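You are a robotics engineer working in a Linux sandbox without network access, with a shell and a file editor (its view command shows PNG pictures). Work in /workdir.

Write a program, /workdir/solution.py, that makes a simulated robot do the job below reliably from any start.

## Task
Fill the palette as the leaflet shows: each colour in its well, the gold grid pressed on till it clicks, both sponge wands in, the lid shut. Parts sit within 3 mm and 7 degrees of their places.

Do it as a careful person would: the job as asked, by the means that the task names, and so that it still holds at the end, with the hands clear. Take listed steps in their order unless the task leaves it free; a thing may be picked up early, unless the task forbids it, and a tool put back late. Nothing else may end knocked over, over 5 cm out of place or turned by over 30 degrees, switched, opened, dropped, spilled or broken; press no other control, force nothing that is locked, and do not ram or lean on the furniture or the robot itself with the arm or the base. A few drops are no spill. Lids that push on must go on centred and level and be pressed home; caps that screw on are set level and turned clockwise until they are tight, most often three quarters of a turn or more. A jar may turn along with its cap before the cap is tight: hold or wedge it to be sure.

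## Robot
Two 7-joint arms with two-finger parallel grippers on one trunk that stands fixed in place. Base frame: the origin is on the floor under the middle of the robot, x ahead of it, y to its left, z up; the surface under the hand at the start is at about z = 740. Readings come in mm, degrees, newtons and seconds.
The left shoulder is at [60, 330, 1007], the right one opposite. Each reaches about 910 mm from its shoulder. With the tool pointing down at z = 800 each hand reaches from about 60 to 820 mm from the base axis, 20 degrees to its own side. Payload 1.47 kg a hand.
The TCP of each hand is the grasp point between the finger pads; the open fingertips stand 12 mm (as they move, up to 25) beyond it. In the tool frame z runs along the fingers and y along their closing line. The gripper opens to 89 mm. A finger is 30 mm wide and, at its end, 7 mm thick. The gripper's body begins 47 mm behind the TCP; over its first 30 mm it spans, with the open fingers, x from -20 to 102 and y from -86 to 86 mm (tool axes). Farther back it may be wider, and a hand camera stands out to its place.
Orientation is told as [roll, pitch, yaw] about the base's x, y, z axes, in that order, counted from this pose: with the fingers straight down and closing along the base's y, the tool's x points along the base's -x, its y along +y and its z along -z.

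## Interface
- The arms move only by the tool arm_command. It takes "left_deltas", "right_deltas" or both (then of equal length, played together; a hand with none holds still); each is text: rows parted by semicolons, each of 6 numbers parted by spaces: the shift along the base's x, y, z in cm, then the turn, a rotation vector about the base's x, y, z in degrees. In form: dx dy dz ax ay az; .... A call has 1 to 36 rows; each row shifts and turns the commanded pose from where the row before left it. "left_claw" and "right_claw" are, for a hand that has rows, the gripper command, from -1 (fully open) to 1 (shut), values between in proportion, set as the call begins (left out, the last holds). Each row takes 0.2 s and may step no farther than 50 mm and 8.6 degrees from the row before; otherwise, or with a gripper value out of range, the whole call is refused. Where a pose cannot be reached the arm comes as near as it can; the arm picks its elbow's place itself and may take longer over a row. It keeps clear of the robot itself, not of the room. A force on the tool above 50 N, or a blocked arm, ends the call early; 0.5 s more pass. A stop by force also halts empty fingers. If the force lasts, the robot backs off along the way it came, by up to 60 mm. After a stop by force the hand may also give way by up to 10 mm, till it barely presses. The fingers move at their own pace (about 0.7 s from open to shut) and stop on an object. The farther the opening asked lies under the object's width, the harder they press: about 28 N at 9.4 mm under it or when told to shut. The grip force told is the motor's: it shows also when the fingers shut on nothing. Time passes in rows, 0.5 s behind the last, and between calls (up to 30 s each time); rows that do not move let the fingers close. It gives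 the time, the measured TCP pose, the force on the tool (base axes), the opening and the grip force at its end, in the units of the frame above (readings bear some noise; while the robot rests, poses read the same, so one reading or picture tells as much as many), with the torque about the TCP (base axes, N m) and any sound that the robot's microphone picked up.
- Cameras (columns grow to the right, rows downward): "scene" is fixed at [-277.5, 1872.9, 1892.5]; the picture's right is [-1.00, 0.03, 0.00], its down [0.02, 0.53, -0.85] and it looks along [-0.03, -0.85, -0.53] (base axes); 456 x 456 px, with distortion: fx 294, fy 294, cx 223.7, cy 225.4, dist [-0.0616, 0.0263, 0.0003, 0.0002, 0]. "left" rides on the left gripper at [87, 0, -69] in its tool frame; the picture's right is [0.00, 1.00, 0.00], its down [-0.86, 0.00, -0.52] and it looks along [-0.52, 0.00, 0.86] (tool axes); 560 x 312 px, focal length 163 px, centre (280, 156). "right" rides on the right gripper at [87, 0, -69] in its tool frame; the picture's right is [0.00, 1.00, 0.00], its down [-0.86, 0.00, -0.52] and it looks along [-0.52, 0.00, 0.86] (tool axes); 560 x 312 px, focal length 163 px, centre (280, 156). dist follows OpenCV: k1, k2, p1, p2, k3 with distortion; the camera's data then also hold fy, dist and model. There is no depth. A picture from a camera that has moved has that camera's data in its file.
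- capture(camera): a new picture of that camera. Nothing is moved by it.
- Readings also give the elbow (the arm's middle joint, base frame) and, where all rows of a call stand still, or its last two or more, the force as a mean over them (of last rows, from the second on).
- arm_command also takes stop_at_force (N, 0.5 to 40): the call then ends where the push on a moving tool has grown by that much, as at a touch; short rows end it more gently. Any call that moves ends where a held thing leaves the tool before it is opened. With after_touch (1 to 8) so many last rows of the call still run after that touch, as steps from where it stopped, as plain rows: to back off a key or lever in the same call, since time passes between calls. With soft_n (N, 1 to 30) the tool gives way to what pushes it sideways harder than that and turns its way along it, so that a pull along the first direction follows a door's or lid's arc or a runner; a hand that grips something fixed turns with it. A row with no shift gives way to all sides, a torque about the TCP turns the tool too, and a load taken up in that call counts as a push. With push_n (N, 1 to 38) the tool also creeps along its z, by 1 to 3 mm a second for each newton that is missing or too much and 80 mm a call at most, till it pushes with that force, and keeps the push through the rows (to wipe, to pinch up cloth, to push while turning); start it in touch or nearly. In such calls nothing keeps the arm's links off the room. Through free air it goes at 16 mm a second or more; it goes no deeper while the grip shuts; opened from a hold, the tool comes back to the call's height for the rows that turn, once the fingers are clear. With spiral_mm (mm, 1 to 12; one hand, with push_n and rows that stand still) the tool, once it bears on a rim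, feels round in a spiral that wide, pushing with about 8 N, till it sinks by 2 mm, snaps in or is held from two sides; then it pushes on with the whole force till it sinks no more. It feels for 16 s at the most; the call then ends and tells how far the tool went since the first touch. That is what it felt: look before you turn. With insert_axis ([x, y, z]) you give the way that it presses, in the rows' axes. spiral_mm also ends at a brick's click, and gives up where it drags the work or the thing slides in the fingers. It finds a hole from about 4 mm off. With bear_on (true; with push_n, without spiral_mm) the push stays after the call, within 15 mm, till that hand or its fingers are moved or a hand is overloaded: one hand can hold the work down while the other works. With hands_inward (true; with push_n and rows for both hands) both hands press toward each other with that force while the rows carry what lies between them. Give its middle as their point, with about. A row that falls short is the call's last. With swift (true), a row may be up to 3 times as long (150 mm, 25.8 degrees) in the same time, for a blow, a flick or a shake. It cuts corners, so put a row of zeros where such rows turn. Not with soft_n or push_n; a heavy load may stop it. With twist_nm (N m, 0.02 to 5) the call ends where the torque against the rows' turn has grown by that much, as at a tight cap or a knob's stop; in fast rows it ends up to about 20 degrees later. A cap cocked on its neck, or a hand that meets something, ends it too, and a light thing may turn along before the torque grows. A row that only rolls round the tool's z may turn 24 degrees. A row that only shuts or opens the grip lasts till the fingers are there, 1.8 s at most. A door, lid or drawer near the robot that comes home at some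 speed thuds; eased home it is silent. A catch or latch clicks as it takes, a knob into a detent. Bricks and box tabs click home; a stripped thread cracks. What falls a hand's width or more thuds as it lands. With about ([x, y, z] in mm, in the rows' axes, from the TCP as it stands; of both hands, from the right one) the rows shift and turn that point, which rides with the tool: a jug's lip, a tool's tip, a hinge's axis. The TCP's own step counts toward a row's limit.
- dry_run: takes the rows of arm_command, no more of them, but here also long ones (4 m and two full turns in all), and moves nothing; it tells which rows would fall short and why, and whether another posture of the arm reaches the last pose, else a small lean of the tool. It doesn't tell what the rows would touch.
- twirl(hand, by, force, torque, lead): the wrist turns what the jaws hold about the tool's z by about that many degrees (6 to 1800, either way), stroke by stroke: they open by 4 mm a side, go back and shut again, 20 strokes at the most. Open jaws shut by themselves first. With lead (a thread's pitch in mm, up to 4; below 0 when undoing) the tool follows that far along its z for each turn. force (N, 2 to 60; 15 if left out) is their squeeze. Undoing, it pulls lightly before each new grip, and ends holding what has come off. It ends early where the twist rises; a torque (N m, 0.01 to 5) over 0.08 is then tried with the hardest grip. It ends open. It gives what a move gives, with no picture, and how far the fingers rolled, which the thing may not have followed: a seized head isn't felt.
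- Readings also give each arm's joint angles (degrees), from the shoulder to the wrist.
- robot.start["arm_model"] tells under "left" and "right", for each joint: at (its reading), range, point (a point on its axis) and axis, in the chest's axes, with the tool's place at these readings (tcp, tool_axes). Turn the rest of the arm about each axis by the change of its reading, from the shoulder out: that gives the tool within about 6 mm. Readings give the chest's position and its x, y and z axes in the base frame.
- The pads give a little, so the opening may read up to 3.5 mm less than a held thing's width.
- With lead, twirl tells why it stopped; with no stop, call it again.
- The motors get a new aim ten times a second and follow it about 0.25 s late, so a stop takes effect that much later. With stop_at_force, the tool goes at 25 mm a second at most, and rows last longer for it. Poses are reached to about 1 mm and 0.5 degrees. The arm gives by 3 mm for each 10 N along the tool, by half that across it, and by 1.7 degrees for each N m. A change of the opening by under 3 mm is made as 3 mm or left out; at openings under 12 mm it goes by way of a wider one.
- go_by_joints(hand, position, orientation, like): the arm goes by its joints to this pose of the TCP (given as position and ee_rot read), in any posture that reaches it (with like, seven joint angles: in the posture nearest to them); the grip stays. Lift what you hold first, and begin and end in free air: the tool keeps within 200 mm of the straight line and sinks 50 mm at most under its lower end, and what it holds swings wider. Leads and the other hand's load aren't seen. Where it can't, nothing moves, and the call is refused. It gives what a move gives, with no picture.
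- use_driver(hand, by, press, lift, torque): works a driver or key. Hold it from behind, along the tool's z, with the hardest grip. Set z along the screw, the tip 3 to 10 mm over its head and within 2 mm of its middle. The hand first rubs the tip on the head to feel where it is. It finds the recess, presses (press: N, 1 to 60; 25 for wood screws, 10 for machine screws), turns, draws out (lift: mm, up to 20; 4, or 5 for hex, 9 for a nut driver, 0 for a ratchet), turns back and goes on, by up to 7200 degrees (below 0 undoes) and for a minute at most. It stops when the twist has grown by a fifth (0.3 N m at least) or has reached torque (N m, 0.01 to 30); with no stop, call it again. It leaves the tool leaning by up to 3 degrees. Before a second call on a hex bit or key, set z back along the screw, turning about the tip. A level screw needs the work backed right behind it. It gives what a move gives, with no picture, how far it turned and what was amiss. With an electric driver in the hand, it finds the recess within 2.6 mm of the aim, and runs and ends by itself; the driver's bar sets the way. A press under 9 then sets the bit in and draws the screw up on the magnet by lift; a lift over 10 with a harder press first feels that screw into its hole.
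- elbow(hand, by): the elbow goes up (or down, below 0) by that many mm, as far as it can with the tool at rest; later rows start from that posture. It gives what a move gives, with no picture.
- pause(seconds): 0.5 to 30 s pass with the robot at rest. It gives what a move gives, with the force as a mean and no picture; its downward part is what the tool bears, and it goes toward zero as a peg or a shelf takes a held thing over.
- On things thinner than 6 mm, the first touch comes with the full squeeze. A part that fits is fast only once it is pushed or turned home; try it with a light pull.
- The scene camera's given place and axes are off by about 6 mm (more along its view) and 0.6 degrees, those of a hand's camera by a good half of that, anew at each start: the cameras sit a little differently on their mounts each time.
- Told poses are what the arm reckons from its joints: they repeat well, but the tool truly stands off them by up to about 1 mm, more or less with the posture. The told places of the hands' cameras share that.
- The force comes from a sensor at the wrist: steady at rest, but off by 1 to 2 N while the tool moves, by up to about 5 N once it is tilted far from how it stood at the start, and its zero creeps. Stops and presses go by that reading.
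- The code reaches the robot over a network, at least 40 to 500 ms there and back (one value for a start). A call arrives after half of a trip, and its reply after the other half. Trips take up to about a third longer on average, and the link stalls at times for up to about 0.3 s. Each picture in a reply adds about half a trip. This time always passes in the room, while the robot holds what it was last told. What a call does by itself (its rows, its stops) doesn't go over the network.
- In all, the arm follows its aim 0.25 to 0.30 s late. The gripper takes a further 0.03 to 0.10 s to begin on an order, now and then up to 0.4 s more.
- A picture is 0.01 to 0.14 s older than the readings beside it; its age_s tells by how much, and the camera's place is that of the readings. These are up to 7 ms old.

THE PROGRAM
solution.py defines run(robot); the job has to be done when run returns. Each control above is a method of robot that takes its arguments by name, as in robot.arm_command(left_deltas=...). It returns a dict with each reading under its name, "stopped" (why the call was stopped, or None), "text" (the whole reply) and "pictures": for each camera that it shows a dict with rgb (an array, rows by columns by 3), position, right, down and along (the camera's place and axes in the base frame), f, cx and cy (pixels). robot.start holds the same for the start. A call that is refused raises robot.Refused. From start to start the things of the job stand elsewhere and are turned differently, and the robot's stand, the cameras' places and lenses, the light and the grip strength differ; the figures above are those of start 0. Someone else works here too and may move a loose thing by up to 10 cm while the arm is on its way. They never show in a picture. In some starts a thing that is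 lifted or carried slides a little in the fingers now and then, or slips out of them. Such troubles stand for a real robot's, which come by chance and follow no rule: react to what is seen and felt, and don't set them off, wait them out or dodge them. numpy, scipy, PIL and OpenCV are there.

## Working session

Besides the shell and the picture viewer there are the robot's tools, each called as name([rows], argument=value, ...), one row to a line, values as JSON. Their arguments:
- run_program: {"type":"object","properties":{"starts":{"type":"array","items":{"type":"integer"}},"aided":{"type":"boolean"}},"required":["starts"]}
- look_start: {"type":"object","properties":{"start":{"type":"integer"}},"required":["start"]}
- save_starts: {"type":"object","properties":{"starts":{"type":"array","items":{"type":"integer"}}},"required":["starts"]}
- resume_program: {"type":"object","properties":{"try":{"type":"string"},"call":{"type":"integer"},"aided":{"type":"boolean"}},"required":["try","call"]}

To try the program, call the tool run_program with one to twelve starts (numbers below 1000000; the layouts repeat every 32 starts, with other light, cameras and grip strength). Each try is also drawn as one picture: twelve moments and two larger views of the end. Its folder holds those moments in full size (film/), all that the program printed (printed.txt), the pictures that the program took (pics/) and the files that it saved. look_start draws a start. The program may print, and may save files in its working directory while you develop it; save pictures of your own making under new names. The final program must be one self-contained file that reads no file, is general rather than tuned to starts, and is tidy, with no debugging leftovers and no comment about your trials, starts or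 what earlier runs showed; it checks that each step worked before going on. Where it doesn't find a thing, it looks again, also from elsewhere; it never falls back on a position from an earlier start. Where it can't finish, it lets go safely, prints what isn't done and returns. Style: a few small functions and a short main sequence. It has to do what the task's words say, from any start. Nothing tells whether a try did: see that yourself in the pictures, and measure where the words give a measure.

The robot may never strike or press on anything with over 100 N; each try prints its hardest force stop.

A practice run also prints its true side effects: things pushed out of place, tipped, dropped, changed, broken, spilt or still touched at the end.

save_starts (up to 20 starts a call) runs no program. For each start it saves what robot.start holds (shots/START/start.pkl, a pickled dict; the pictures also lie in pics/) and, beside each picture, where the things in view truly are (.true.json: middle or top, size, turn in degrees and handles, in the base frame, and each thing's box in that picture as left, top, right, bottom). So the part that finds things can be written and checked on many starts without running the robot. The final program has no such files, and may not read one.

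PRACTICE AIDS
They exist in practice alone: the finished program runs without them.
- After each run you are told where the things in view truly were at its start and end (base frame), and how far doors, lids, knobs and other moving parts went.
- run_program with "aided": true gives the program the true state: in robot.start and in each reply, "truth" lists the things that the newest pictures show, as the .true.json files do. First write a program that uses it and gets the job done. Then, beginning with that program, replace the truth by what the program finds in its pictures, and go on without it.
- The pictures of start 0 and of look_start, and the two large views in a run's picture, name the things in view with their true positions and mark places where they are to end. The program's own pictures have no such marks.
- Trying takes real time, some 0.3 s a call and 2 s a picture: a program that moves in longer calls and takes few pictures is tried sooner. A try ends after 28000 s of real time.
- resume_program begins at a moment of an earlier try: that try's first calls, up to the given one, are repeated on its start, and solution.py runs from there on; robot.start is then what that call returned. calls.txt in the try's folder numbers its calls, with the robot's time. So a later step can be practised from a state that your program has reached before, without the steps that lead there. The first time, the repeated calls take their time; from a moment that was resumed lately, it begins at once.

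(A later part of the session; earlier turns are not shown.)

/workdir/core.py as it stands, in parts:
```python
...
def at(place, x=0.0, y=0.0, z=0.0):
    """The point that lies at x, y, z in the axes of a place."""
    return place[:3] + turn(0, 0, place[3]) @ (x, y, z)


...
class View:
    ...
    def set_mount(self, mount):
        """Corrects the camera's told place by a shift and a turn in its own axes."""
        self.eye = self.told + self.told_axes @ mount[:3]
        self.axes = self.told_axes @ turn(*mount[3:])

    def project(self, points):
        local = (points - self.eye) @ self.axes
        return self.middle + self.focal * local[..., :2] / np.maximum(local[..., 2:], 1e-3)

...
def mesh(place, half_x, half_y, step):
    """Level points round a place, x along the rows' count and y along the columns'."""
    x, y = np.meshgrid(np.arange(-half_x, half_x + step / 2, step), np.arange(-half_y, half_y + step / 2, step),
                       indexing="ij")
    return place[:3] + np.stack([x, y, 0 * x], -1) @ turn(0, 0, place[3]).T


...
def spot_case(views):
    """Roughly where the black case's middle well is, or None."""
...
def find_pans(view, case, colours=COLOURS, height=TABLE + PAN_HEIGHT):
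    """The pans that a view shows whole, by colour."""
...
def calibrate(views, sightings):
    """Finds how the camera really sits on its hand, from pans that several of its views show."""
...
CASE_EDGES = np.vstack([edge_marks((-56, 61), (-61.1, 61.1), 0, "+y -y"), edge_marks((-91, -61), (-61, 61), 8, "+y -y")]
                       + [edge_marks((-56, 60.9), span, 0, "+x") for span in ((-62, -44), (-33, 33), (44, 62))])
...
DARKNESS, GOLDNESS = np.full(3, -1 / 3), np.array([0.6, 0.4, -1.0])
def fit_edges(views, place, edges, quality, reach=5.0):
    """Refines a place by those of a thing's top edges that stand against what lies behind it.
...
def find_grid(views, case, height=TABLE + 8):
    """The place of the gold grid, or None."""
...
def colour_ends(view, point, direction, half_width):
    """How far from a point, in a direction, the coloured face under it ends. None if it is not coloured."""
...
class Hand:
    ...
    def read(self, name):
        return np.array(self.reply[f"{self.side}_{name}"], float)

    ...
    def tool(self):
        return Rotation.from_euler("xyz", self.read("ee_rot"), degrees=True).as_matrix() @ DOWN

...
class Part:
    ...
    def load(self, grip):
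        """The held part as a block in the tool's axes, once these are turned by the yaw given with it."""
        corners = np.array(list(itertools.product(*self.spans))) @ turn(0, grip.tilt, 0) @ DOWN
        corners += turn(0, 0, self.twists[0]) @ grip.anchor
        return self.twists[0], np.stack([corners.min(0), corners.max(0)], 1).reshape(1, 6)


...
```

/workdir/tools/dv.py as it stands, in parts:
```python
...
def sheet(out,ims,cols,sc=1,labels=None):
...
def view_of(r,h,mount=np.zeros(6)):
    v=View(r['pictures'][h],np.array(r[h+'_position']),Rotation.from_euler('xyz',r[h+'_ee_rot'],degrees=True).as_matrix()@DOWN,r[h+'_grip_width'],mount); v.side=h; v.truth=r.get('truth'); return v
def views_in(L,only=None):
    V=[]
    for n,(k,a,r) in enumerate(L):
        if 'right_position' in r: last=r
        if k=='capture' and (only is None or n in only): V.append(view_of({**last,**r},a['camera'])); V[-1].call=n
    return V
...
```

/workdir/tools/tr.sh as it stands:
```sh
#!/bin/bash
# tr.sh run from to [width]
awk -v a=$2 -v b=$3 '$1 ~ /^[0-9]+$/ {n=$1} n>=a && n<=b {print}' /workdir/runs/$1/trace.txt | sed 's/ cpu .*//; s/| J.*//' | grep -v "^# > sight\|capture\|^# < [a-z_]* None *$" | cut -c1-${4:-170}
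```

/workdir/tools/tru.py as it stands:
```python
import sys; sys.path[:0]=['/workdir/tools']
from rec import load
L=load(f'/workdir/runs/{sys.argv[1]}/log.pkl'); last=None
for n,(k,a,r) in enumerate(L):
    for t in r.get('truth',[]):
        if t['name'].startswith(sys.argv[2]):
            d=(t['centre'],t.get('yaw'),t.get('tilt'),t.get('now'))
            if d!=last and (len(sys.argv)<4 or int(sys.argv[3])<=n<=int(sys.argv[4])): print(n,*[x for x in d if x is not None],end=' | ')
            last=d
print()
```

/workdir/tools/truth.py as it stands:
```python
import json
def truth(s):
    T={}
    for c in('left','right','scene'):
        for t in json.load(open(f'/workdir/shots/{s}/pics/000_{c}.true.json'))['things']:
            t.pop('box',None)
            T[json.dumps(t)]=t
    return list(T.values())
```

```bash
cd /workdir; tools/tr.sh 023_start117 338 352; python tools/tru.py 023_start117 gold 335 360; echo; tools/tr.sh 023_start117 208 218; python tools/tru.py 023_start117 brown 200 230; tools/tr.sh 023_start117 240 251
```

```text
338 arm l 3  598.9 [516.8,-51.6,794.6] [-0.1,0.0,-134.9] F[-0.3,0.2,-0.1] w 40.8   
# > seen_held gold grid@None . [0.3, 26.9, 18.6]
# < seen_held [-1.7, 26.5, 18.6] 
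# > lower_home . left gold grid@None G([-1.7, 26.5, 18.6],225,0.0,0.0)
340 arm l 2  600.3 [518.9,-51.2,795.0] [-0.1,0.0,-134.9] F[-0.5,0.1,-0.2] w 40.8   
341 arm l 2  601.4 [517.4,-51.4,794.8] [-0.1,0.0,-134.9] F[-0.5,0.2,-0.3] w 40.8   
342 arm l 2  602.5 [518.9,-51.1,794.3] [0.6,0.1,-134.9] F[-0.6,0.1,0.0] w 40.8   
343 arm l 14 saf=3.0 604.5 [519.1,-51.4,790.5] [0.8,0.1,-135.0] F[-0.9,0.2,1.3] w 40.8 STOP 6 (left hand): the force on the tool changed by as much as was as  
344 arm l 1  605.3 [519.4,-51.7,790.9] [0.5,0.0,-135.0] F[-1.5,0.8,2.7] w 40.8   
345 arm l 3 n=6.0 mm=4.0 616.5 [516.5,-50.5,780.6] [-1.3,-1.3,-135.3] F[0.3,-0.3,0.7] w 40.8 STOP 3 (left hand): it sank and bears again, or is held from two sides  
# > release left G([-1.7, 26.5, 18.6],225,0.0,0.0) [536.0, -71.2, 761.0, 0.1]
346 arm l 3 claw=-0.05 618.0 [516.6,-50.5,780.6] [-1.3,-1.3,-135.3] F[-0.3,0.2,0.0] w 47.2   
347 arm l 4  619.5 [516.2,-51.1,815.0] [-1.3,-1.3,-135.3] F[-0.4,0.2,0.3] w 47.2   
348 arm l 3 claw=-0.05 620.9 [516.2,-51.1,814.6] [-1.3,-1.3,-135.3] F[-0.5,0.2,0.3] w 47.2   
# PRINT the gold grid does not sit right
# > recover .
350 arm l 3 claw=-0.15 622.8 [516.2,-51.1,814.7] [-1.3,-1.3,-135.3] F[-0.4,0.2,0.2] w 51.2   
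351 arm l 2  623.9 [516.3,-51.1,815.7] [-1.3,-1.3,-135.3] F[-0.5,0.1,0.3] w 51.2   
# > look_for . gold grid@None
352 arm l 7  626.0 [556.1,99.3,960.5] [0.0,0.0,-179.7] F[-0.9,0.2,0.1] w 51.2   
335 [667.0, 177.0, 744.0] 91.0 0 | 336 [668.0, 177.0, 778.0] 91.0 1 | 337 [536.0, -71.0, 791.0] 90.0 1 | 338 [536.0, -70.0, 772.0] 90.0 1 | 340 [538.0, -70.0, 772.0] 90.0 1 | 341 [537.0, -70.0, 772.0] 90.0 1 | 342 [539.0, -70.0, 772.0] 90.0 1 | 343 [539.0, -70.0, 768.0] 90.0 1 | 344 [539.0, -71.0, 769.0] 90.0 1 | 345 [535.0, -69.0, 758.0] 90.0 2 | 346 [535.0, -69.0, 757.0] 90.0 0 | 

208 arm l 1  381.3 [679.2,44.7,763.2] [0.0,0.0,-146.8] F[-0.5,0.3,2.0] w 44.0   
209 arm l 2  382.4 [677.9,45.7,765.8] [0.0,0.0,-146.8] F[-0.2,0.2,-0.3] w 44.0   
210 arm l 2  383.5 [679.1,44.7,767.2] [0.0,0.0,-147.3] F[-0.4,0.2,-0.1] w 44.0   
211 arm l 2  384.6 [678.7,46.4,767.3] [0.0,0.0,-146.8] F[-0.4,0.2,-0.1] w 44.0   
212 arm l 3 claw=0.55 386.6 [678.7,46.4,767.4] [0.0,0.0,-146.9] F[-0.4,0.2,0.1] w 28.4   
213 arm l 4  388.1 [678.4,45.1,801.8] [0.0,0.0,-146.8] F[-0.3,0.3,-0.3] w 28.4   
# < take (left,G([-0.7, 0.0, 19.4],0,0.0,0.0)) 
# > seat . left G([-0.7, 0.0, 19.4],0,0.0,0.0)
214 arm l 35  397.1 [647.1,105.3,880.2] [0.1,0.0,0.3] F[-0.4,0.4,-0.1] w 28.0   
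215 arm l 23  402.4 [533.5,-110.1,809.1] [0.2,0.0,0.3] F[-0.5,0.1,-0.1] w 28.0   
216 arm l 3  403.7 [533.6,-110.3,790.3] [0.1,0.0,0.3] F[-0.5,0.2,0.0] w 28.0   
# > seen_held brown pan@None . [-0.7, 0.0, 19.4]
# PRINT the brown pan has moved in the fingers
# > recover .
218 arm l 3 claw=0.55 405.4 [533.6,-110.2,790.3] [0.1,0.0,0.3] F[-0.5,0.2,-0.1] w 28.0   
212 [675.0, 44.0, 744.0] -56.0 0 | 213 [675.0, 43.0, 779.0] -56.0 0 | 214 [652.0, 106.0, 857.0] 91.0 0 | 215 [539.0, -110.0, 786.0] 91.0 0 | 216 [539.0, -110.0, 767.0] 91.0 0 | 219 [539.0, -109.0, 792.0] 91.0 0 | 220 [398.0, -96.0, 778.0] 90.0 0 | 221 [399.0, -96.0, 744.0] 90.0 0 | 222 [399.0, -97.0, 744.0] 90.0 0 | 223 [399.0, -96.0, 744.0] 90.0 0 | 
240 arm l 1  441.0 [535.3,-108.7,776.3] [-0.1,0.1,-0.1] F[-0.8,0.9,1.9] w 28.0   
# > release left G([-0.2, 0.0, 18.6],0,0.0,0.0) [535.1, -108.4, 756.0, 0.1]
241 arm l 3 claw=0.28 442.5 [535.5,-108.7,775.9] [-0.1,0.0,-0.1] F[0.0,0.6,2.1] w 32.0   
242 arm l 4  444.2 [535.1,-108.6,809.6] [-0.1,0.1,-0.1] F[-0.5,0.4,0.3] w 32.0   
243 arm l 3 claw=0.01 445.7 [535.1,-108.5,808.5] [-0.1,0.1,-0.1] F[-0.5,0.3,0.1] w 44.0   
# < sight [535.7, -108.8, 756.0, 0.0] 
# > take . green pan@[366.8, -296.5, 748.0, -4.6]
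245 arm l 7 claw=0.01 448.4 [396.5,-263.2,802.8] [0.1,0.1,-3.7] F[-0.2,0.3,0.1] w 44.0   
246 arm l 3 claw=0.01 449.5 [395.5,-263.2,802.8] [0.0,0.1,-3.7] F[-0.3,0.2,0.1] w 44.0   
247 arm l 3 claw=0.01 450.6 [395.6,-263.2,802.7] [0.1,0.1,-3.7] F[-0.3,0.2,0.1] w 44.0   
248 arm l 3 claw=0.01 451.7 [395.6,-263.2,802.7] [0.0,0.1,-3.7] F[-0.3,0.1,0.1] w 44.0   
# PRINT the left hand fell short of a pose
# > recover .
249 arm l 3 claw=-0.08 453.0 [395.9,-263.7,802.9] [0.1,0.1,-3.7] F[-0.5,0.1,0.0] w 48.0   
250 arm l 2  454.1 [395.9,-263.7,804.2] [0.0,0.1,-3.7] F[-0.4,0.2,-0.1] w 48.0   
# > look_for . green pan@None
251 arm l 10  456.8 [514.6,99.2,859.8] [-0.1,-0.2,10.3] F[-0.7,0.4,-0.1] w 48.0   
```

```bash
cd /workdir && tools/tr.sh 023_start116 38 62; python tools/tru.py 023_start116 "cream col" 30 70; echo; tools/tr.sh 023_start116 200 209; python tools/tru.py 023_start116 brown 195 212; tools/tr.sh 023_start116 228 251; python tools/tru.py 023_start116 green 20 250
```

```text
38 arm r 2  77.5 [777.0,-111.8,770.4] [-0.2,15.2,-175.8] F[-0.1,-0.1,-0.2] w 43.5   
39 arm r 3 claw=0.55 79.5 [777.1,-111.9,770.5] [-0.2,15.2,-175.8] F[-0.1,-0.1,-0.2] w 28.2   
40 arm r 4  80.9 [767.7,-112.5,803.8] [0.1,14.9,-175.8] F[0.0,-0.1,-0.2] w 28.2   
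# < take (right,None) 
# > lay_aside . right
41 arm r 29  84.3 [694.6,64.9,879.7] [-0.6,13.8,176.3] F[0.1,-0.1,0.0] w 19.8 STOP 12 (right hand): the held thing left the tool; the commanded pose thud 
# PRINT the right hand was stopped in row 12 (right hand): the held thing left the tool
# > recover .
42 arm r 3 claw=0.55 85.5 [694.5,64.8,879.7] [-0.7,13.8,176.4] F[0.0,0.1,-0.1] w 19.8   
43 arm r 3 claw=0.28 87.0 [694.5,64.8,879.7] [-0.7,13.8,176.4] F[0.0,0.1,-0.1] w 32.0   
44 arm r 2  88.0 [694.6,64.9,881.0] [-0.7,13.8,176.4] F[0.1,0.1,-0.2] w 32.0   
# > over_lid .
45 arm r 18 claw=0.46 92.3 [606.5,-119.6,977.2] [20.1,0.1,-90.4] F[0.1,0.1,0.1] w 24.0   
# > lid_angle . [586.2, -120.0, 752.0, -0.1]
# < lid_angle 81.00 
# < over_lid right 
47 arm r 35  100.1 [689.1,-119.2,960.5] [20.0,0.0,-89.9] F[0.0,-0.1,-0.1] w 24.0   
48 arm r 2  101.1 [687.2,-120.0,965.7] [20.1,0.0,-89.9] F[0.0,-0.1,-0.2] w 24.0   
# > over_lid .
49 arm r 2 claw=0.46 102.1 [687.3,-120.1,965.8] [20.1,0.0,-89.9] F[0.0,0.0,-0.1] w 24.0   
# > lid_angle . [586.2, -120.0, 752.0, -0.1]
# < lid_angle 111.50 
# < over_lid right 
# > take . cream pan@[549.3, 177.1, 748.0, 35.5]
51 arm r 11  105.2 [339.8,-379.3,1020.2] [0.0,0.1,-90.1] F[0.3,0.2,-0.2] w 24.0   
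52 arm l 13 claw=0.01 108.9 [549.2,177.2,800.5] [-0.1,0.1,98.6] F[-0.1,0.2,-0.1] w 44.5   
# < sight [549.2, 176.5, 748.0, 35.5] 
54 arm l 3  110.4 [548.6,176.5,782.2] [-0.1,0.1,98.6] F[-0.1,0.2,0.0] w 44.5   
55 arm l 16 saf=4.0 114.2 [549.6,176.6,763.1] [0.0,0.1,98.6] F[-0.2,0.3,0.7] w 44.5 STOP 16 (left hand): the force on the tool changed by as much as was a  
56 arm l 1  115.1 [549.9,176.5,763.0] [0.0,0.1,98.6] F[-0.1,0.3,2.2] w 44.5   
57 arm l 2  116.1 [548.7,176.9,765.8] [0.0,0.0,98.1] F[-0.2,0.2,-0.2] w 44.5   
58 arm l 2  117.1 [549.8,176.7,766.6] [0.0,0.1,98.6] F[0.0,0.0,-0.4] w 44.5   
59 arm l 2  118.2 [548.5,176.0,767.0] [0.0,0.0,98.6] F[-0.1,0.2,-0.4] w 44.5   
60 arm l 3 claw=0.55 119.8 [549.0,176.9,767.2] [0.0,0.0,98.6] F[-0.2,0.5,-0.4] w 37.1   
# PRINT the fingers missed the cream pan
# > recover .
61 arm l 3 claw=0.08 121.2 [548.6,175.9,767.1] [0.0,0.0,98.6] F[-0.1,0.4,-0.4] w 40.6   
62 arm l 4  122.6 [548.7,176.8,798.4] [-0.1,0.1,98.6] F[0.2,-0.2,-0.3] w 40.6   
# > look_for . cream pan@None
60 [549.0, 175.0, 744.0] -145.0 0 | 

200 arm r 1  352.5 [517.4,24.8,763.5] [0.2,0.1,-0.2] F[-0.3,0.1,2.1] w 44.2   
201 arm r 2  353.6 [517.8,24.3,766.3] [-0.1,-0.3,-0.8] F[0.2,0.2,-0.2] w 44.2   
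202 arm r 2  354.6 [517.9,23.2,767.5] [0.1,0.1,-0.3] F[0.4,0.2,-0.1] w 44.2   
203 arm r 2  355.6 [518.2,24.3,766.3] [0.0,0.2,-0.3] F[0.4,0.3,-0.1] w 44.2   
204 arm r 3 claw=0.55 357.6 [518.2,24.3,766.4] [0.1,0.2,-0.3] F[0.4,0.4,-0.1] w 28.2   
205 arm r 4  359.0 [518.0,24.0,801.9] [0.0,-0.1,-0.3] F[0.8,0.1,-0.3] w 28.2   
# < take (right,G([0.2, 0.0, 18.4],0,0.0,0.0)) 
# > seat . right G([0.2, 0.0, 18.4],0,0.0,0.0)
206 arm r 8  361.3 [586.2,-157.6,808.5] [-0.1,-0.3,-0.4] F[0.3,0.3,-0.4] w 28.2   
207 arm r 3  362.5 [586.0,-157.6,789.6] [-0.1,-0.3,-0.3] F[0.3,0.3,-0.2] w 28.2   
# > seen_held brown pan@None . [0.2, 0.0, 18.4]
# PRINT the brown pan has moved in the fingers
# > recover .
209 arm r 3 claw=0.55 363.9 [586.1,-157.6,789.8] [-0.1,-0.3,-0.3] F[0.3,0.3,-0.2] w 28.2   
204 [517.0, 25.0, 744.0] 179.0 1 | 205 [517.0, 24.0, 780.0] 179.0 1 | 206 [585.0, -157.0, 782.0] 180.0 1 | 207 [585.0, -157.0, 763.0] 180.0 1 | 210 [586.0, -157.0, 789.0] 180.0 1 | 211 [445.0, -143.0, 774.0] -180.0 0 | 212 [444.0, -143.0, 744.0] -180.0 0 | 
228 arm r 2  392.5 [586.6,-157.9,789.7] [-0.1,0.0,-0.2] F[0.3,0.2,-0.2] w 28.2   
229 arm r 10 saf=3.0 395.1 [586.8,-158.6,776.4] [-0.1,0.0,-0.2] F[0.5,0.2,0.8] w 28.2   
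# > release right G([1.1, 0.0, 18.7],0,0.0,0.0) [585.8, -158.2, 756.0, -0.2]
230 arm r 3 claw=0.28 396.8 [586.8,-158.6,776.1] [-0.1,0.0,-0.2] F[0.2,0.3,1.8] w 32.0   
231 arm r 4  398.2 [586.3,-158.5,809.3] [-0.1,0.0,-0.2] F[0.3,0.1,-0.3] w 32.0   
232 arm r 3 claw=0.01 399.6 [586.2,-158.4,809.4] [-0.1,0.0,-0.2] F[0.3,0.1,-0.2] w 44.2   
# < sight [586.5, -157.8, 756.0, -0.3] 
# > look_for . green pan@None
234 arm r 2  400.9 [586.0,-119.6,830.3] [-0.1,0.0,-0.2] F[0.3,0.2,-0.2] w 44.2   
236 arm r 5  402.7 [456.5,-119.8,850.4] [-2.4,14.5,-10.4] F[0.5,0.2,-0.3] w 44.2   
238 arm r 15  406.6 [475.5,-180.2,910.1] [0.2,-0.2,-100.3] F[0.3,0.1,-0.2] w 44.2   
240 arm r 12  409.9 [565.4,-310.2,940.1] [-0.2,0.3,-20.0] F[0.3,0.3,-0.3] w 44.2   
242 arm r 22  415.3 [625.8,-219.7,961.0] [0.1,-0.1,-179.9] F[0.3,0.2,-0.1] w 44.2   
244 arm r 12  418.6 [495.9,-138.7,951.1] [-0.2,0.0,100.1] F[0.3,0.2,-0.1] w 44.2   
246 go_ r 1  420.6 [496.2,-139.0,951.4] [-0.2,0.0,100.1] F[0.4,0.2,-0.3] w 44.2   
247 arm r 23  425.8 [339.2,-378.8,1020.0] [-0.1,0.2,-90.3] F[0.5,0.2,-0.3] w 44.2   
248 go_ l 1  428.1 [339.7,480.4,1018.7] [0.4,0.3,108.2] F[0.0,-0.4,-0.1] w 32.0   
249 arm l 15  431.7 [565.9,49.5,859.6] [-0.3,0.2,9.9] F[0.3,-0.4,-0.4] w 32.0   
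# > take . green pan@[713.6, 64.9, 752.1, 26.0]
# PRINT there is no way to grip the green pan
# > recover .
251 arm l 3 claw=0.19 433.7 [565.2,49.7,860.4] [-0.4,0.1,9.6] F[0.0,-0.2,-0.2] w 35.8   
39 [774.0, -111.0, 744.0] -175.0 0 | 40 [765.0, -112.0, 777.0] -175.0 0 | 41 [710.0, 62.0, 752.0] -153.0 0 | 
```

```bash
cd /workdir && tools/tr.sh 023_start124 254 266; python tools/tru.py 023_start124 sponge 254 266; echo; tools/tr.sh 023_start105 112 121; python tools/tru.py 023_start105 red 110 122
```

```text
254 arm r 14 claw=0.37 407.2 [709.1,-344.1,810.6] [0.0,0.2,-100.7] F[0.4,0.3,0.3] w 28.1   
# < sight [708.8, -341.4, 755.0, 79.5] 
256 arm r 3  408.6 [708.9,-341.1,791.7] [0.0,0.2,-100.6] F[0.3,0.3,0.2] w 28.1   
257 arm r 11 saf=4.0 411.4 [709.8,-341.2,775.8] [0.0,0.2,-100.6] F[0.3,0.3,0.2] w 28.1   
258 arm r 2  412.5 [709.7,-341.1,776.0] [0.0,0.2,-100.6] F[0.0,0.0,0.1] w 28.1   
259 arm r 2  413.5 [708.7,-341.2,776.2] [0.0,-0.3,-100.6] F[0.3,0.1,0.0] w 28.1   
260 arm r 3 claw=1.0 415.1 [708.8,-341.2,776.2] [0.1,-0.3,-100.4] F[0.4,0.2,0.1] w 5.5   
261 arm r 4  416.6 [708.6,-341.4,811.0] [0.1,0.2,-100.4] F[0.3,0.1,0.0] w 5.5   
# < take (right,G([-0.1, 0.0, 21.2],180,0.0,0.0)) 
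# > seat . right G([-0.1, 0.0, 21.2],180,0.0,0.0)
262 arm r 10  419.2 [565.2,-121.2,809.6] [0.0,0.0,-90.1] F[0.1,0.4,0.1] w 5.5   
263 arm r 3  420.4 [565.3,-121.2,790.5] [0.1,0.0,-90.1] F[0.3,0.4,0.0] w 5.5   
# > seen_held inner wand@None . [-0.1, 0.0, 21.2]
# PRINT the inner wand has moved in the fingers
# > recover .
265 arm r 3 claw=1.0 421.8 [565.2,-121.2,790.6] [0.0,0.0,-90.1] F[0.3,0.3,0.1] w 5.5   
266 arm r 4  423.2 [565.2,-120.4,820.5] [0.1,0.0,-90.1] F[0.1,0.4,0.2] w 5.5   
# > lay_aside . right
# PRINT no free spot for the inner wand
# > recover .
254 [666.0, -334.0, 755.0] 169.0 90 | 254 [709.0, -342.0, 755.0] 169.0 90 | 255 [666.0, -334.0, 755.0] 169.0 90 | 255 [709.0, -342.0, 755.0] 169.0 90 | 256 [666.0, -334.0, 755.0] 169.0 90 | 256 [709.0, -342.0, 755.0] 169.0 90 | 257 [666.0, -334.0, 755.0] 169.0 90 | 257 [709.0, -342.0, 755.0] 169.0 90 | 258 [666.0, -334.0, 755.0] 169.0 90 | 258 [709.0, -342.0, 755.0] 169.0 90 | 259 [666.0, -334.0, 755.0] 169.0 90 | 259 [709.0, -342.0, 755.0] 169.0 90 | 260 [666.0, -334.0, 755.0] 169.0 90 | 260 [708.0, -342.0, 755.0] 168.0 91 | 261 [666.0, -334.0, 755.0] 169.0 90 | 261 [708.0, -342.0, 790.0] 166.0 91 | 262 [666.0, -334.0, 755.0] 169.0 90 | 262 [565.0, -122.0, 789.0] 177.0 91 | 263 [666.0, -334.0, 755.0] 169.0 90 | 263 [565.0, -122.0, 770.0] 177.0 91 | 264 [666.0, -334.0, 755.0] 169.0 90 | 264 [565.0, -122.0, 770.0] 177.0 91 | 265 [666.0, -334.0, 755.0] 169.0 90 | 265 [565.0, -122.0, 770.0] 177.0 91 | 266 [666.0, -334.0, 755.0] 169.0 90 | 266 [565.0, -121.0, 799.0] 177.0 91 | 

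112 arm l 1  211.2 [714.4,46.7,763.6] [0.0,0.0,77.6] F[0.3,0.5,1.3] w 44.4   
113 arm l 2  212.6 [714.4,46.9,766.5] [0.1,0.0,77.6] F[0.2,0.4,-0.2] w 44.4   
114 arm l 2  213.8 [714.6,46.6,767.9] [0.1,0.0,77.6] F[0.3,0.5,-0.2] w 44.4   
115 arm l 2  215.1 [714.1,47.5,766.8] [0.1,0.0,77.6] F[0.2,0.2,-0.1] w 44.4   
116 arm l 3 claw=0.55 217.3 [714.0,47.4,766.6] [-0.4,-0.3,78.1] F[0.1,0.3,-0.2] w 28.0   
117 arm l 4  219.0 [715.0,47.3,802.0] [0.0,0.0,77.6] F[0.3,0.3,-0.2] w 28.0   
# < take (left,G([0.4, 0.0, 18.6],0,0.0,0.0)) 
# > seat . left G([0.4, 0.0, 18.6],0,0.0,0.0)
118 arm l 19  223.8 [634.4,-70.7,808.0] [-0.1,-0.1,0.2] F[0.3,0.2,-0.5] w 28.0   
119 arm l 3  225.3 [634.6,-70.3,790.0] [-0.1,-0.2,0.2] F[0.2,0.1,-0.3] w 28.0   
# > seen_held red pan@None . [0.4, 0.0, 18.6]
# PRINT the red pan has moved in the fingers
# > recover .
121 arm l 3 claw=0.55 227.3 [634.5,-70.4,789.9] [-0.1,-0.2,0.2] F[0.2,0.3,-0.3] w 28.0   
116 [713.0, 42.0, 744.0] -12.0 1 | 117 [714.0, 42.0, 780.0] -12.0 1 | 118 [629.0, -71.0, 786.0] -90.0 1 | 119 [629.0, -70.0, 768.0] -90.0 1 | 122 [629.0, -70.0, 793.0] -90.0 1 | 
```

```bash
cd /workdir && cat > tools/t20.py <<'E'
from dv import *
L=load('/workdir/runs/023_start124/log.pkl'); v=views_in(L,[264])[0]
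L2=load('/workdir/runs/023_start117/log.pkl'); w=views_in(L2,[349])[0]
L3=load('/workdir/runs/023_start116/log.pkl'); u=views_in(L3,[250,235])
anchor=np.array([-0.1,0,21.2])
print(colour_ends(v, v.tcp + v.tool @ (anchor + (28, 0, -2.5)), v.tool[:, 0], 1.5))
p=v.project(v.tcp + v.tool @ (anchor + (28, 0, -2.5))); print(p)
for t in v.truth:
    if 'wand' in t['name'] or 'rest' in t['name'] or 'grid' in t['name']: print(t)
c=p.astype(int)
sheet('view/a.png',[cv2.resize(v.rgb[c[1]-50:c[1]+54,c[0]-93:c[0]+94],(560,312),interpolation=cv2.INTER_CUBIC),w.rgb,u[0].rgb,u[1].rgb],2,1.3)
print(find_grid([w],np.array([536,-71,752,0]),761))
E
python tools/t20.py
```

```text
0.7824796220202964
[280.63834655 162.01056505]
{'name': 'sponge wand', 'centre': [666.0, -334.0, 755.0], 'size': [8.0, 8.0, 87.0], 'yaw': 169.0, 'tilt': 90, 'foot_top_z': [750.0, 760.0]}
{'name': 'sponge wand', 'centre': [565.0, -122.0, 770.0], 'size': [8.0, 8.0, 87.0], 'yaw': 177.0, 'tilt': 91, 'foot_top_z': [764.0, 775.0]}
{'name': 'gold grid', 'centre': [637.0, -119.0, 756.0], 'size': [122.0, 122.0, 8.0], 'yaw': -90.0, 'tilt': 0, 'foot_top_z': [752.0, 760.0]}
{'name': 'applicator rest', 'centre': [687.0, -338.0, 748.0], 'size': [70.0, 80.0, 16.0], 'yaw': -101.0, 'tilt': 0, 'foot_top_z': [740.0, 756.0]}
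[ 5.33944149e+02 -7.06744957e+01  7.61000000e+02 -2.31839489e-01]
```

View /workdir/view/a.png

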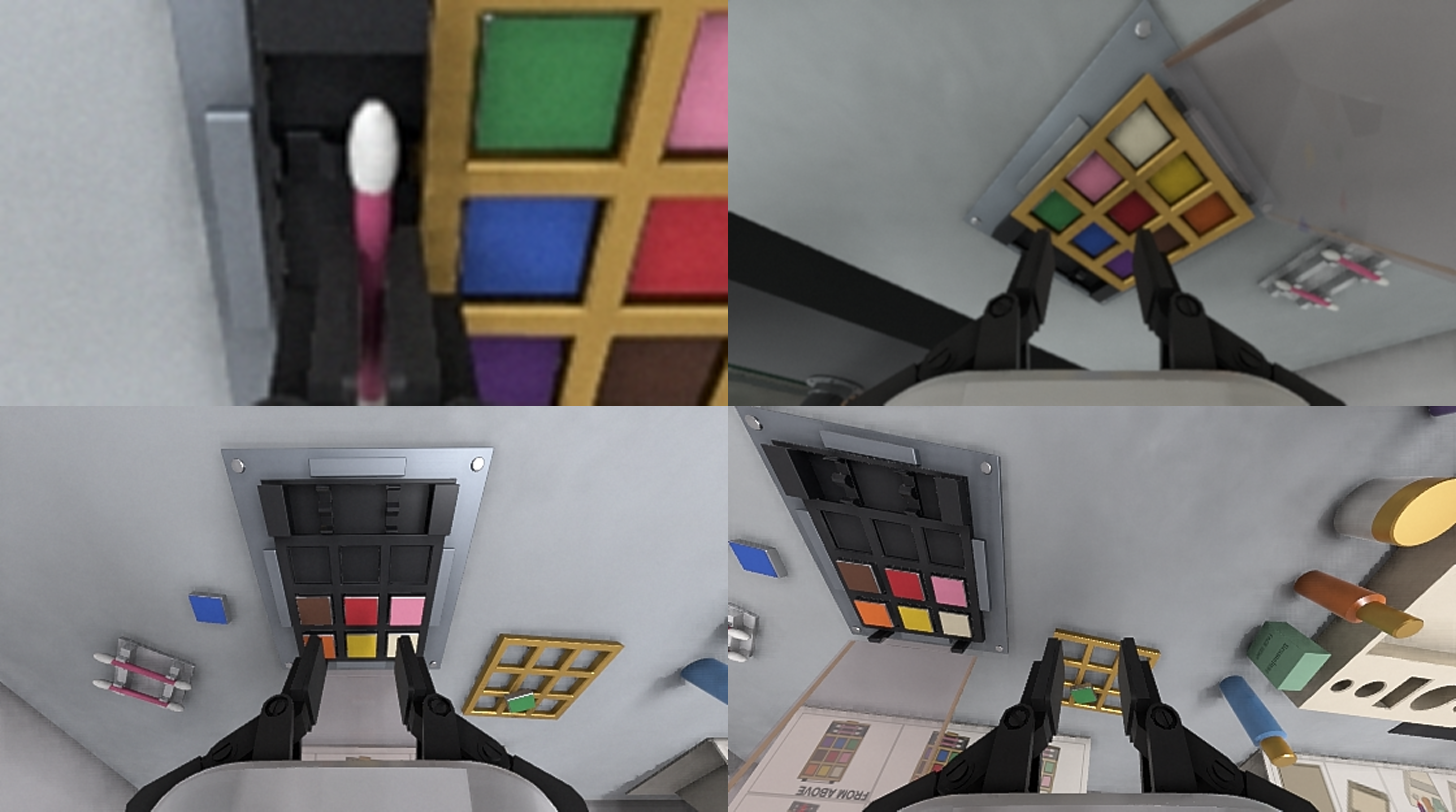

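```bash
cd /workdir && cat tools/t17.py; cat > tools/t21.py <<'E'
from dv import *
import re
np.set_printoptions(precision=1,suppress=True,linewidth=200)
def mounts_of(L):
    V=views_in(L); case=spot_case([view_of(L[0][2],h) for h in('left','right')]+V[:10]); M={}
    first=next(n for n,(k,a,r) in enumerate(L) if 'stop_at_force' in a)
    V=[v for v in V if v.call<first][:10]
    for h in('left','right'):
        own=[v for v in V if v.side==h]; M[h]=calibrate(own,[find_pans(v,case) for v in own])
    return M,case
if __name__=='__main__':
  for run in sys.argv[1:]:
    L=load(f'/workdir/runs/{run}/log.pkl'); M,case=mounts_of(L)
    T=open(f'/workdir/runs/{run}/trace.txt').read().split('\n')
    out={'left':[], 'right':[]}
    V={v.call:v for v in views_in(L)}
    for i,l in enumerate(T):
        m=re.match(r'# > seen_held (\w+) (pan|wand)@None . (\[.*\])',l)
        if m:
            n=int(T[i-1].split()[0]); v=V[n]; v.set_mount(M[v.side]); a=np.array(eval(m[3]))
            tr=[t for t in v.truth if t['name'].startswith(m[1]+' col' if m[2]=='pan' else 'sponge')]
            if not tr: continue
            t=min(tr,key=lambda t:np.linalg.norm(t['centre']-v.tcp)); c=(np.array(t['centre'])+(0,0,4 if m[2]=='pan' else 0)-v.tcp)@v.tool
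            s=colour_ends(v, v.tcp + v.tool @ (a + (13, 0, 0)), v.tool[:, 0], 8) if m[2]=='pan' else colour_ends(v, v.tcp + v.tool @ (a + (28, 0, -2.5)), v.tool[:, 0], 1.5)
            out[v.side].append(f"{m[1][:2]} {s if s is None else round(s,1)}({c[0]-a[0]:.1f},{c[2]-a[2]:.1f})")
    for h in out: print(run,h,M[h],' '.join(out[h]))
E
for r in 113 117 122 125 116 120 124 127 99 101 105 106; do python tools/t21.py 023_start$r > /tmp/o$r.txt & done; wait; cat /tmp/o*.txt; nproc
```

```text
from dv import *
import re
def mounts_of(L):
    V=views_in(L)[:10]; st=L[0][2]; case=spot_case(V); M={}
    for h in('left','right'):
        own=[v for v in V if v.side==h]; M[h]=calibrate(own,[find_pans(v,case) for v in own])
    return M
if __name__=='__main__':
  for run in sys.argv[1:]:
    L=load(f'/workdir/runs/{run}/log.pkl'); M=mounts_of(L); print({h:m.round(1).tolist() for h,m in M.items()})
    V={v.call:v for v in views_in(L)}
    lines=open(f'/workdir/runs/{run}/trace.txt').read().split('\n'); ims=[];lab=[]
    for i,l in enumerate(lines):
        if l.startswith('# > seen_held') and 'pan' in l:
            n=int(lines[i-1].split()[0]); v=V[n]; v.set_mount(M[v.side]); anchor=np.array(eval(l[l.index('['):]))
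            pt=v.tcp+v.tool@(anchor+(13,0,0)); sh=colour_ends(v,pt,v.tool[:,0],8)
            name=l.split()[3]; t=[t for t in v.truth if t['name'].startswith(name)]
            print(n,v.side,name,anchor,'shift %.2f'%sh,'true',((np.array(t[0]['centre'])+(0,0,4)-v.tcp)@v.tool).round(1) if t else None)
            c=v.project(pt).astype(int); im=cv2.resize(v.rgb[c[1]-20:c[1]+30,c[0]-35:c[0]+35]*1.5,None,fx=3,fy=3,interpolation=cv2.INTER_CUBIC)
            q=(v.project(pt)-c+(35,20)+.5)*3; cv2.circle(im,tuple(q.astype(int)),2,(255,0,0),-1); ims.append(im); lab.append(n)
  sheet('/workdir/view/a.png',ims,5,1,lab)
023_start101 left [-3.7 -2.8 -6.7 -0.2 -0.1  0.1] bl 1.3(0.6,-0.7) pu 1.3(0.3,-0.0)
023_start101 right [-1.9 -0.2 -3.6  0.1  0.2  0.4] cr 0.5(-0.1,0.0) ye 0.0(-0.9,-1.1) or 0.9(0.2,-0.2) pi 1.3(-0.2,0.4) re 1.6(-0.2,0.3) br 1.8(0.1,0.0) gr 1.1(-0.9,0.1) in -0.5(0.1,-0.3) ou -0.8(-2.1,-0.8)
023_start105 left [ 0.2 -2.7  1.9  0.3 -0.   0.1] re 6.3(5.3,-0.6) re -0.1(-1.5,-0.6)
023_start105 right [-0.4 -2.3 -1.7 -0.   0.2  0.1] cr 0.3(-0.8,0.4) ye 1.1(0.8,-0.5) or 1.7(0.9,-0.2) pi 1.3(-0.4,-0.0) br -1.2(-2.0,-0.8) gr 1.1(0.7,-1.0) bl 1.6(0.3,-0.4) pu 0.7(-0.9,-0.4) in 0.1(-0.3,-0.5) ou -1.0(0.1,-0.5)
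023_start106 left [0.6 1.9 4.2 0.1 0.1 0.1] pu -2.2(-0.9,0.3)
023_start106 right [ 1.5  1.9  2.5 -0.5 -0.1 -0.3] cr 0.2(-0.1,-0.5) ye 0.9(0.0,-0.1) or 0.5(0.0,-0.5) pi 1.0(0.2,-0.2) re 0.8(-0.2,0.0) br 1.3(0.2,-0.2) gr 0.4(0.5,-0.7) bl 0.2(-1.2,0.3) in -1.1(-0.7,0.3) ou -0.1(-0.0,0.4)
023_start113 left [-2.4  0.4  2.3 -0.   0.2 -0.2] pi -2.1(-1.1,0.0)
023_start113 right [-2.5  3.5  3.9  0.2  0.  -0. ] cr 0.4(0.7,0.6) ye 1.0(0.9,0.5) or 0.2(1.0,-0.4) re 0.3(0.7,-0.1) br 0.3(0.5,0.1) gr -0.8(-1.3,0.7) bl 0.6(1.0,-0.5) pu -2.2(-1.8,-0.2) in 0.5(0.2,0.3) ou -0.3(0.1,-0.6)
023_start116 left [ 1.2 -1.8  1.9  0.4 -0.2  0.1] 
023_start116 right [  2.7   0.1 -10.4   0.6  -0.1   0.2] cr 2.3(1.4,0.2) ye 0.3(1.0,0.2) or 0.7(0.2,0.5) pi 0.8(0.7,-0.2) re 0.0(0.6,-0.7) br 4.3(0.9,4.2) br 2.0(0.8,-0.1)
023_start117 left [-0.7  0.1 -0.   0.   0.   0.2] ye -1.0(-1.8,-0.8) br -4.3(-4.7,-0.1) br -0.3(-0.6,-0.2)
023_start117 right [-0.4  1.2 -5.2  0.1 -0.1  0.1] cr 0.5(0.4,-0.4) or 1.1(-0.0,0.8) pi 0.0(-0.2,-0.5) re 0.8(-0.2,0.1) gr 0.2(0.6,-0.6) bl -0.5(-1.2,-0.9) pu 0.4(0.1,0.4)
023_start122 left [ 1.3  1.5 -5.7 -0.3  0.5 -0.1] gr 0.0(1.0,-0.4) bl 1.5(1.9,0.3) pu 1.3(2.3,-0.7)
023_start122 right [-0.1  0.8 -7.1 -0.2 -0.1  0.2] cr 0.5(-0.4,-0.2) ye -0.5(0.6,0.2) or -0.1(0.1,0.3) pi 0.3(0.1,-0.3) re -0.3(0.1,0.1) br -1.2(-0.4,0.1) in -0.7(1.7,-0.9) ou -1.6(-1.1,-0.9)
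023_start124 left [-2.6 -1.4  4.4 -0.3  0.3 -0.1] bl 1.7(0.7,-0.7)
023_start124 right [-1.2  3.  -6.6  0.2 -0.4 -0.1] cr 0.6(-1.0,0.7) ye 2.0(1.3,-0.6) or 0.6(0.4,0.1) pi -0.0(-1.0,-0.1) re 0.4(-0.1,-0.3) br -1.5(-0.7,-1.6) gr -0.7(-0.5,-1.4) pu 1.0(0.4,-0.3) in -2.6(-0.7,-0.7)
023_start125 left [ 1.1 -1.  -6.7  0.2  0.1  0.1] 
023_start125 right [-0.6  1.2 -2.9 -0.3 -0.2  0. ] cr 0.3(0.3,-0.4) ye -0.0(0.4,-0.0) or 0.5(0.4,0.1) pi 0.4(0.3,-0.3) re -1.1(-0.6,-0.3) br -0.3(0.2,-0.8) gr 0.7(0.8,0.2) bl 1.1(1.5,-0.6) pu -0.5(0.2,-0.8) in 0.7(1.0,0.1) ou -1.3(-1.0,0.3)
023_start127 left [ 2.3  1.8  7.6 -0.3  0.1 -0.6] pi 0.3(0.4,-0.0)
023_start127 right [ 0.9 -1.6 -0.7 -0.2 -0.2  0. ] cr 0.4(0.8,-0.3) ye -0.3(-0.1,0.1) or 0.7(1.2,-0.2) re -0.2(0.4,-0.1) br 0.3(0.3,0.3) gr 0.2(0.8,-0.3) bl -0.2(0.2,0.4) pu -0.9(-0.2,-0.6) in 0.8(1.7,-0.6) ou -1.7(-0.7,0.1)
023_start99 left [-0.9 -0.9  3.2 -0.1 -0.  -0.4] 
023_start99 right [ 2.8 -0.6  5.2 -0.2 -0.1 -0.1] cr -0.3(-0.6,-0.1) ye 0.1(-0.2,0.1) or 0.2(-0.2,-0.1) pi -0.7(-0.8,-1.0) re -2.0(-2.3,-0.1) br 0.3(0.4,0.2) gr 0.4(0.6,-0.3) bl 1.1(0.9,0.6) pu -0.2(-1.1,-0.4) in -0.5(0.0,-0.4) ou -1.0(-1.0,0.3)
2
```

```bash
cd /workdir && cat > tools/t22.py <<'E'
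import sys,re; sys.path[:0]=['/workdir/tools']
from rec import load
import numpy as np
for run in sys.argv[1:]:
    L=load(f'/workdir/runs/{run}/log.pkl'); T=open(f'/workdir/runs/{run}/trace.txt').read().split('\n'); out=[]
    for i,l in enumerate(T):
        m=re.match(r'# > lower_home . (\w+) (\w+) wand',l)
        if m:
            n=int(T[i+1].split()[0]); j=i
            while not T[j].startswith('# > release'): j+=1
            goal=eval(T[j][T[j].rindex('['):]); r=int(T[j+1].split()[0])
            def w(n):
                c=[t['centre'] for t in L[n][2].get('truth',[]) if t['name']=='sponge wand']
                return min(c,key=lambda c:abs(c[0]-goal[0])+abs(c[1]-goal[1])) if c else None
            g=[t['centre'] for t in L[r+2][2]['truth'] if t['name']=='gold grid'][0]
            k=j
            while not T[k].startswith('# < sight'): k+=1
            f=lambda c:None if c is None else [int(c[0]-g[0]),int(c[1]-g[1]),int(c[2])]
            out.append(f"{m[2]} goal {goal[0]-g[0]:.1f},{goal[1]-g[1]:.1f} hand {L[r-1][2][m[1]+'_position'][1]-g[1]:.1f} before {f(w(r-1))} after {f(w(r+2))} seen {(np.array(eval(T[k][10:T[k].index(']')+1]))[:2]-goal[:2]).round(1)}")
    print(run[4:],' | '.join(out))
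E
python tools/t22.py 023_start{113,122,125,120,127,99,101,105,106} 022_start{2,4,8,22}; python - <<'E'
import json,glob
for f in sorted(glob.glob('/workdir/start0/pics/*'))+sorted(glob.glob('/workdir/shots/0/*'))+sorted(glob.glob('/workdir/shots/0/pics/*')): print(f)
E
```

```text
start113 inner goal -70.1,1.2 hand 0.5 before [-71, 2, 764] after [-71, 2, 754] seen [0.  0.3] | outer goal -84.5,1.2 hand 0.9 before [-84, 1, 759] after [-86, 1, 754] seen [-0.4  0.6]
start122 inner goal -70.9,0.3 hand -0.1 before [-71, -1, 763] after [-71, -2, 754] seen [-0.1  0.2] | outer goal -85.3,0.5 hand 1.4 before [-85, 0, 759] after [-86, 0, 754] seen [-0.7  0.9]
start125 inner goal -69.2,-1.1 hand -0.2 before [-69, -1, 764] after [-70, -1, 754] seen [-0.9  0.3] | outer goal -84.8,0.2 hand 1.1 before [-85, 0, 758] after [-86, 1, 754] seen [-0.3  1.1]
start120 inner goal -69.3,-0.3 hand -0.2 before [-70, -2, 764] after [-71, -2, 754] seen [-0.9 -0.1] | outer goal -83.1,-0.2 hand 0.7 before [-84, -2, 759] after [-86, -2, 754] seen [-1.3 -0.1]
start127 inner goal -70.1,-1.1 hand -1.5 before [-70, -3, 764] after [-71, -2, 754] seen [-0.5 -0.4] | outer goal -84.3,-0.3 hand 1.0 before [-84, 0, 759] after [-86, 0, 754] seen [-1.5  0.5]
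start99 inner goal -70.7,0.4 hand 0.8 before [-71, 0, 764] after [-71, 0, 754] seen [-0.7  1. ] | outer goal -85.1,0.5 hand 1.9 before [-85, 1, 758] after [-86, 1, 754] seen [-1.4  1.5]
start101 inner goal -71.2,-0.1 hand -0.2 before [-71, 0, 764] after [-71, -1, 754] seen [-0.3 -0.3] | outer goal -86.0,-2.0 hand -2.7 before [-86, -1, 759] after [-86, -1, 754] seen [-0.4  1.2]
start105 inner goal -70.8,-1.7 hand -1.3 before [-70, -1, 765] after [-70, 0, 754] seen [0.  1.3] | outer goal -85.6,1.0 hand 1.8 before [-85, 2, 760] after [-85, 2, 754] seen [-0.4  1.9]
start106 inner goal -70.9,0.1 hand 1.2 before [-70, 1, 764] after [-70, 1, 754] seen [0.1 0.4] | outer goal -84.7,-1.8 hand -1.8 before [-83, -2, 758] after [-85, -1, 754] seen [-0.2  1.1]
start2 inner goal -70.6,-1.6 hand -1.9 before [-70, -3, 765] after [-70, -3, 754] seen [-0.4  0.2] | outer goal -85.1,-1.7 hand -1.1 before [-85, -3, 759] after [-85, -3, 754] seen [-0.5  0.5]
start4 inner goal -72.4,-1.9 hand -1.8 before [-72, -2, 764] after [-71, -2, 754] seen [0.7 0.6] | outer goal -86.1,0.2 hand 1.7 before [-86, 0, 759] after [-86, 0, 754] seen [-1.2  0.9]
start8 inner goal -71.1,-1.0 hand -1.5 before [-71, -2, 765] after [-71, -2, 754] seen [-0.4  1.4] | outer goal -85.5,-0.1 hand 1.3 before [-86, 0, 758] after [-86, 0, 754] seen [-1.1  0.6]
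start22 inner goal -71.8,-0.7 hand 0.1 before [-72, -1, 764] after [-71, -1, 754] seen [-0.2  0.8] | outer goal -85.9,-0.6 hand -0.3 before [-86, -1, 759] after [-86, -1, 754] seen [-0.8  1.4]
/workdir/start0/pics/000_left.json
/workdir/start0/pics/000_left.png
/workdir/start0/pics/000_right.json
/workdir/start0/pics/000_right.png
/workdir/start0/pics/000_scene.json
/workdir/start0/pics/000_scene.png
/workdir/shots/0/pics
/workdir/shots/0/start.pkl
/workdir/shots/0/pics/000_left.json
/workdir/shots/0/pics/000_left.png
/workdir/shots/0/pics/000_left.true.json
/workdir/shots/0/pics/000_right.json
/workdir/shots/0/pics/000_right.png
/workdir/shots/0/pics/000_right.true.json
/workdir/shots/0/pics/000_scene.json
/workdir/shots/0/pics/000_scene.png
/workdir/shots/0/pics/000_scene.true.json
```

```bash
cd /workdir && cat > tools/t23.py <<'E'
from dv import *
from t21 import mounts_of
L=load('/workdir/runs/023_start106/log.pkl'); M,case=mounts_of(L)
V=views_in(L); ims=[]
case=fit_edges([v for v in V[:10] if not v.set_mount(M[v.side])][-6:],case,CASE_EDGES,DARKNESS); print(case)
for v,z in ((V[9],8),(V[8],8),(V[-2],8),(V[-2],2)):
    v.set_mount(M[v.side]); P=mesh(np.array([*at(case,-77,0,z),case[3]]),24,66,0.125)
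    im=cv2.remap(v.rgb,v.project(P).astype(np.float32),None,cv2.INTER_CUBIC); im=255*(np.clip(im,0,255)/255)**0.55
    im=np.ascontiguousarray(im)
    for y in range(-60,61,10): cv2.line(im,(int((y+66)*8),0),(int((y+66)*8),30 if y else 380),(255,255,0),1)
    ims.append(im)
sheet('view/a.png',ims,1,0.9)
E
python tools/t23.py
```

```text
[ 534.4 -120.7  752.     0. ]
```

View /workdir/view/a.png

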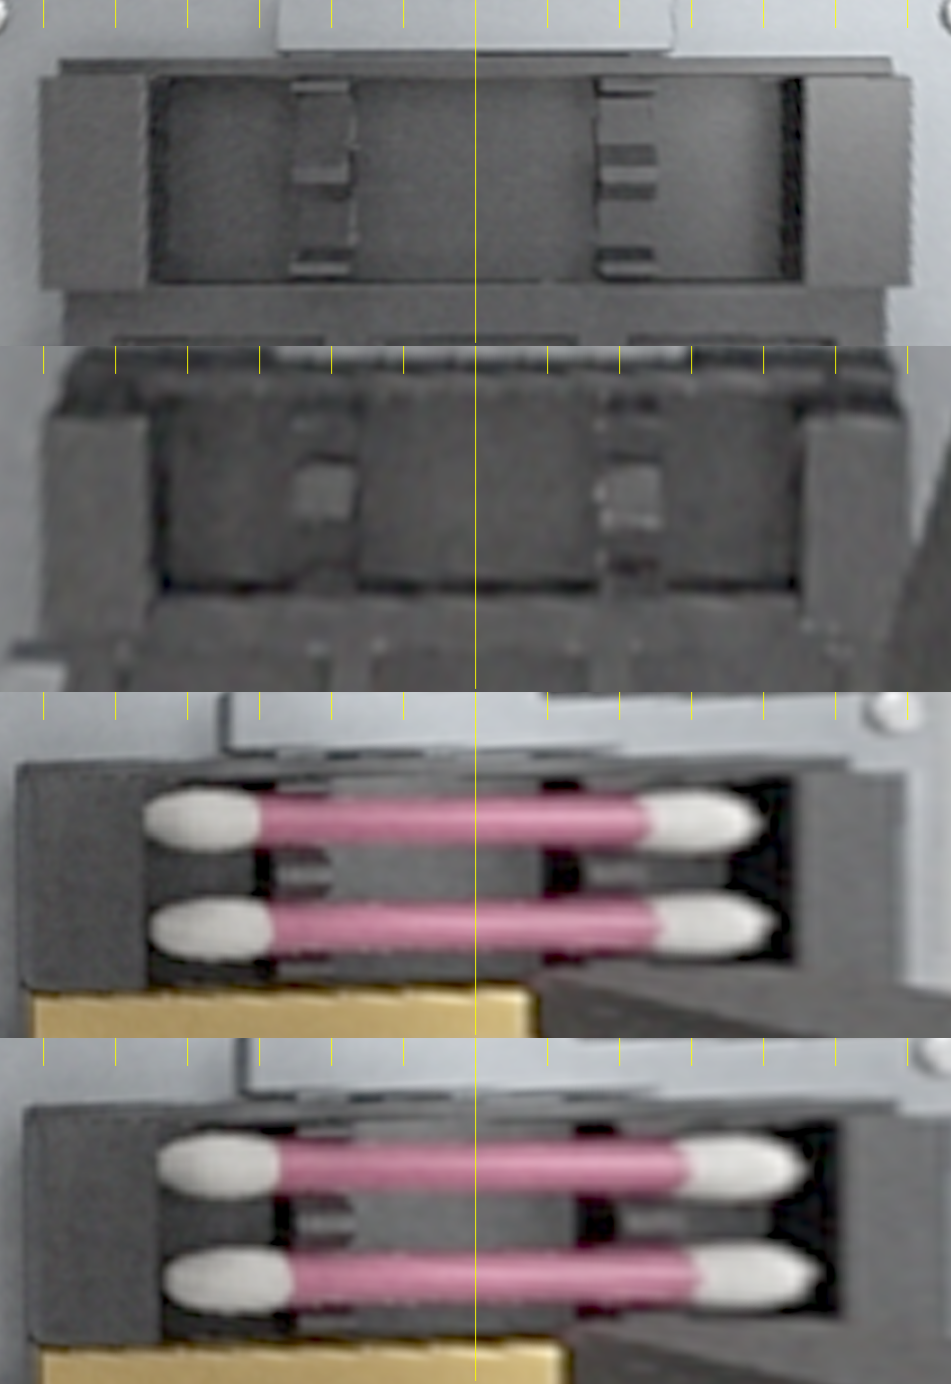

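```bash
cd /workdir && cat > tools/t24.py <<'E'
import sys,re; sys.path[:0]=['/workdir/tools']
from rec import load
import numpy as np
for run in sys.argv[1:]:
    L=load(f'/workdir/runs/{run}/log.pkl'); T=open(f'/workdir/runs/{run}/trace.txt').read().split('\n'); out=[]
    for i,l in enumerate(T):
        m=re.match(r'# > lower_home . (\w+) (\w+) pan@None G\((\[.*?\])',l)
        if m:
            a=eval(m[3]); j=i+1; z=[]
            while not T[j].startswith('#'):
                if 'saf' in T[j] or 'mm=' in T[j]: z.append('S')
                j+=1
            if not T[j].startswith('# > release'): continue
            r=int(T[j+1].split()[0])
            def w(n):
                c=[t for t in L[n][2].get('truth',[]) if t['name'].startswith(m[2]+' col')]
                return f"{c[0]['centre'][2]-752:.0f}t{c[0]['tilt']}" if c else '-'
            out.append(f"{m[1][0]}{L[r-1][2][m[1]+'_position'][2]-756-a[2]:.1f}{'s'*(len(z)-1)}:{w(r-1)}>{w(r+1)}")
    print(run[9:],' '.join(out))
E
python tools/t24.py 023_start{113,117,122,125,116,120,124,127,99,101,105,106} 022_start{2,4,8,22}
```

```text
113 
117 
122 
125 
116 
120 
124 
127 
99 
101 
105 
106 
2 
4 
8 
22 
```

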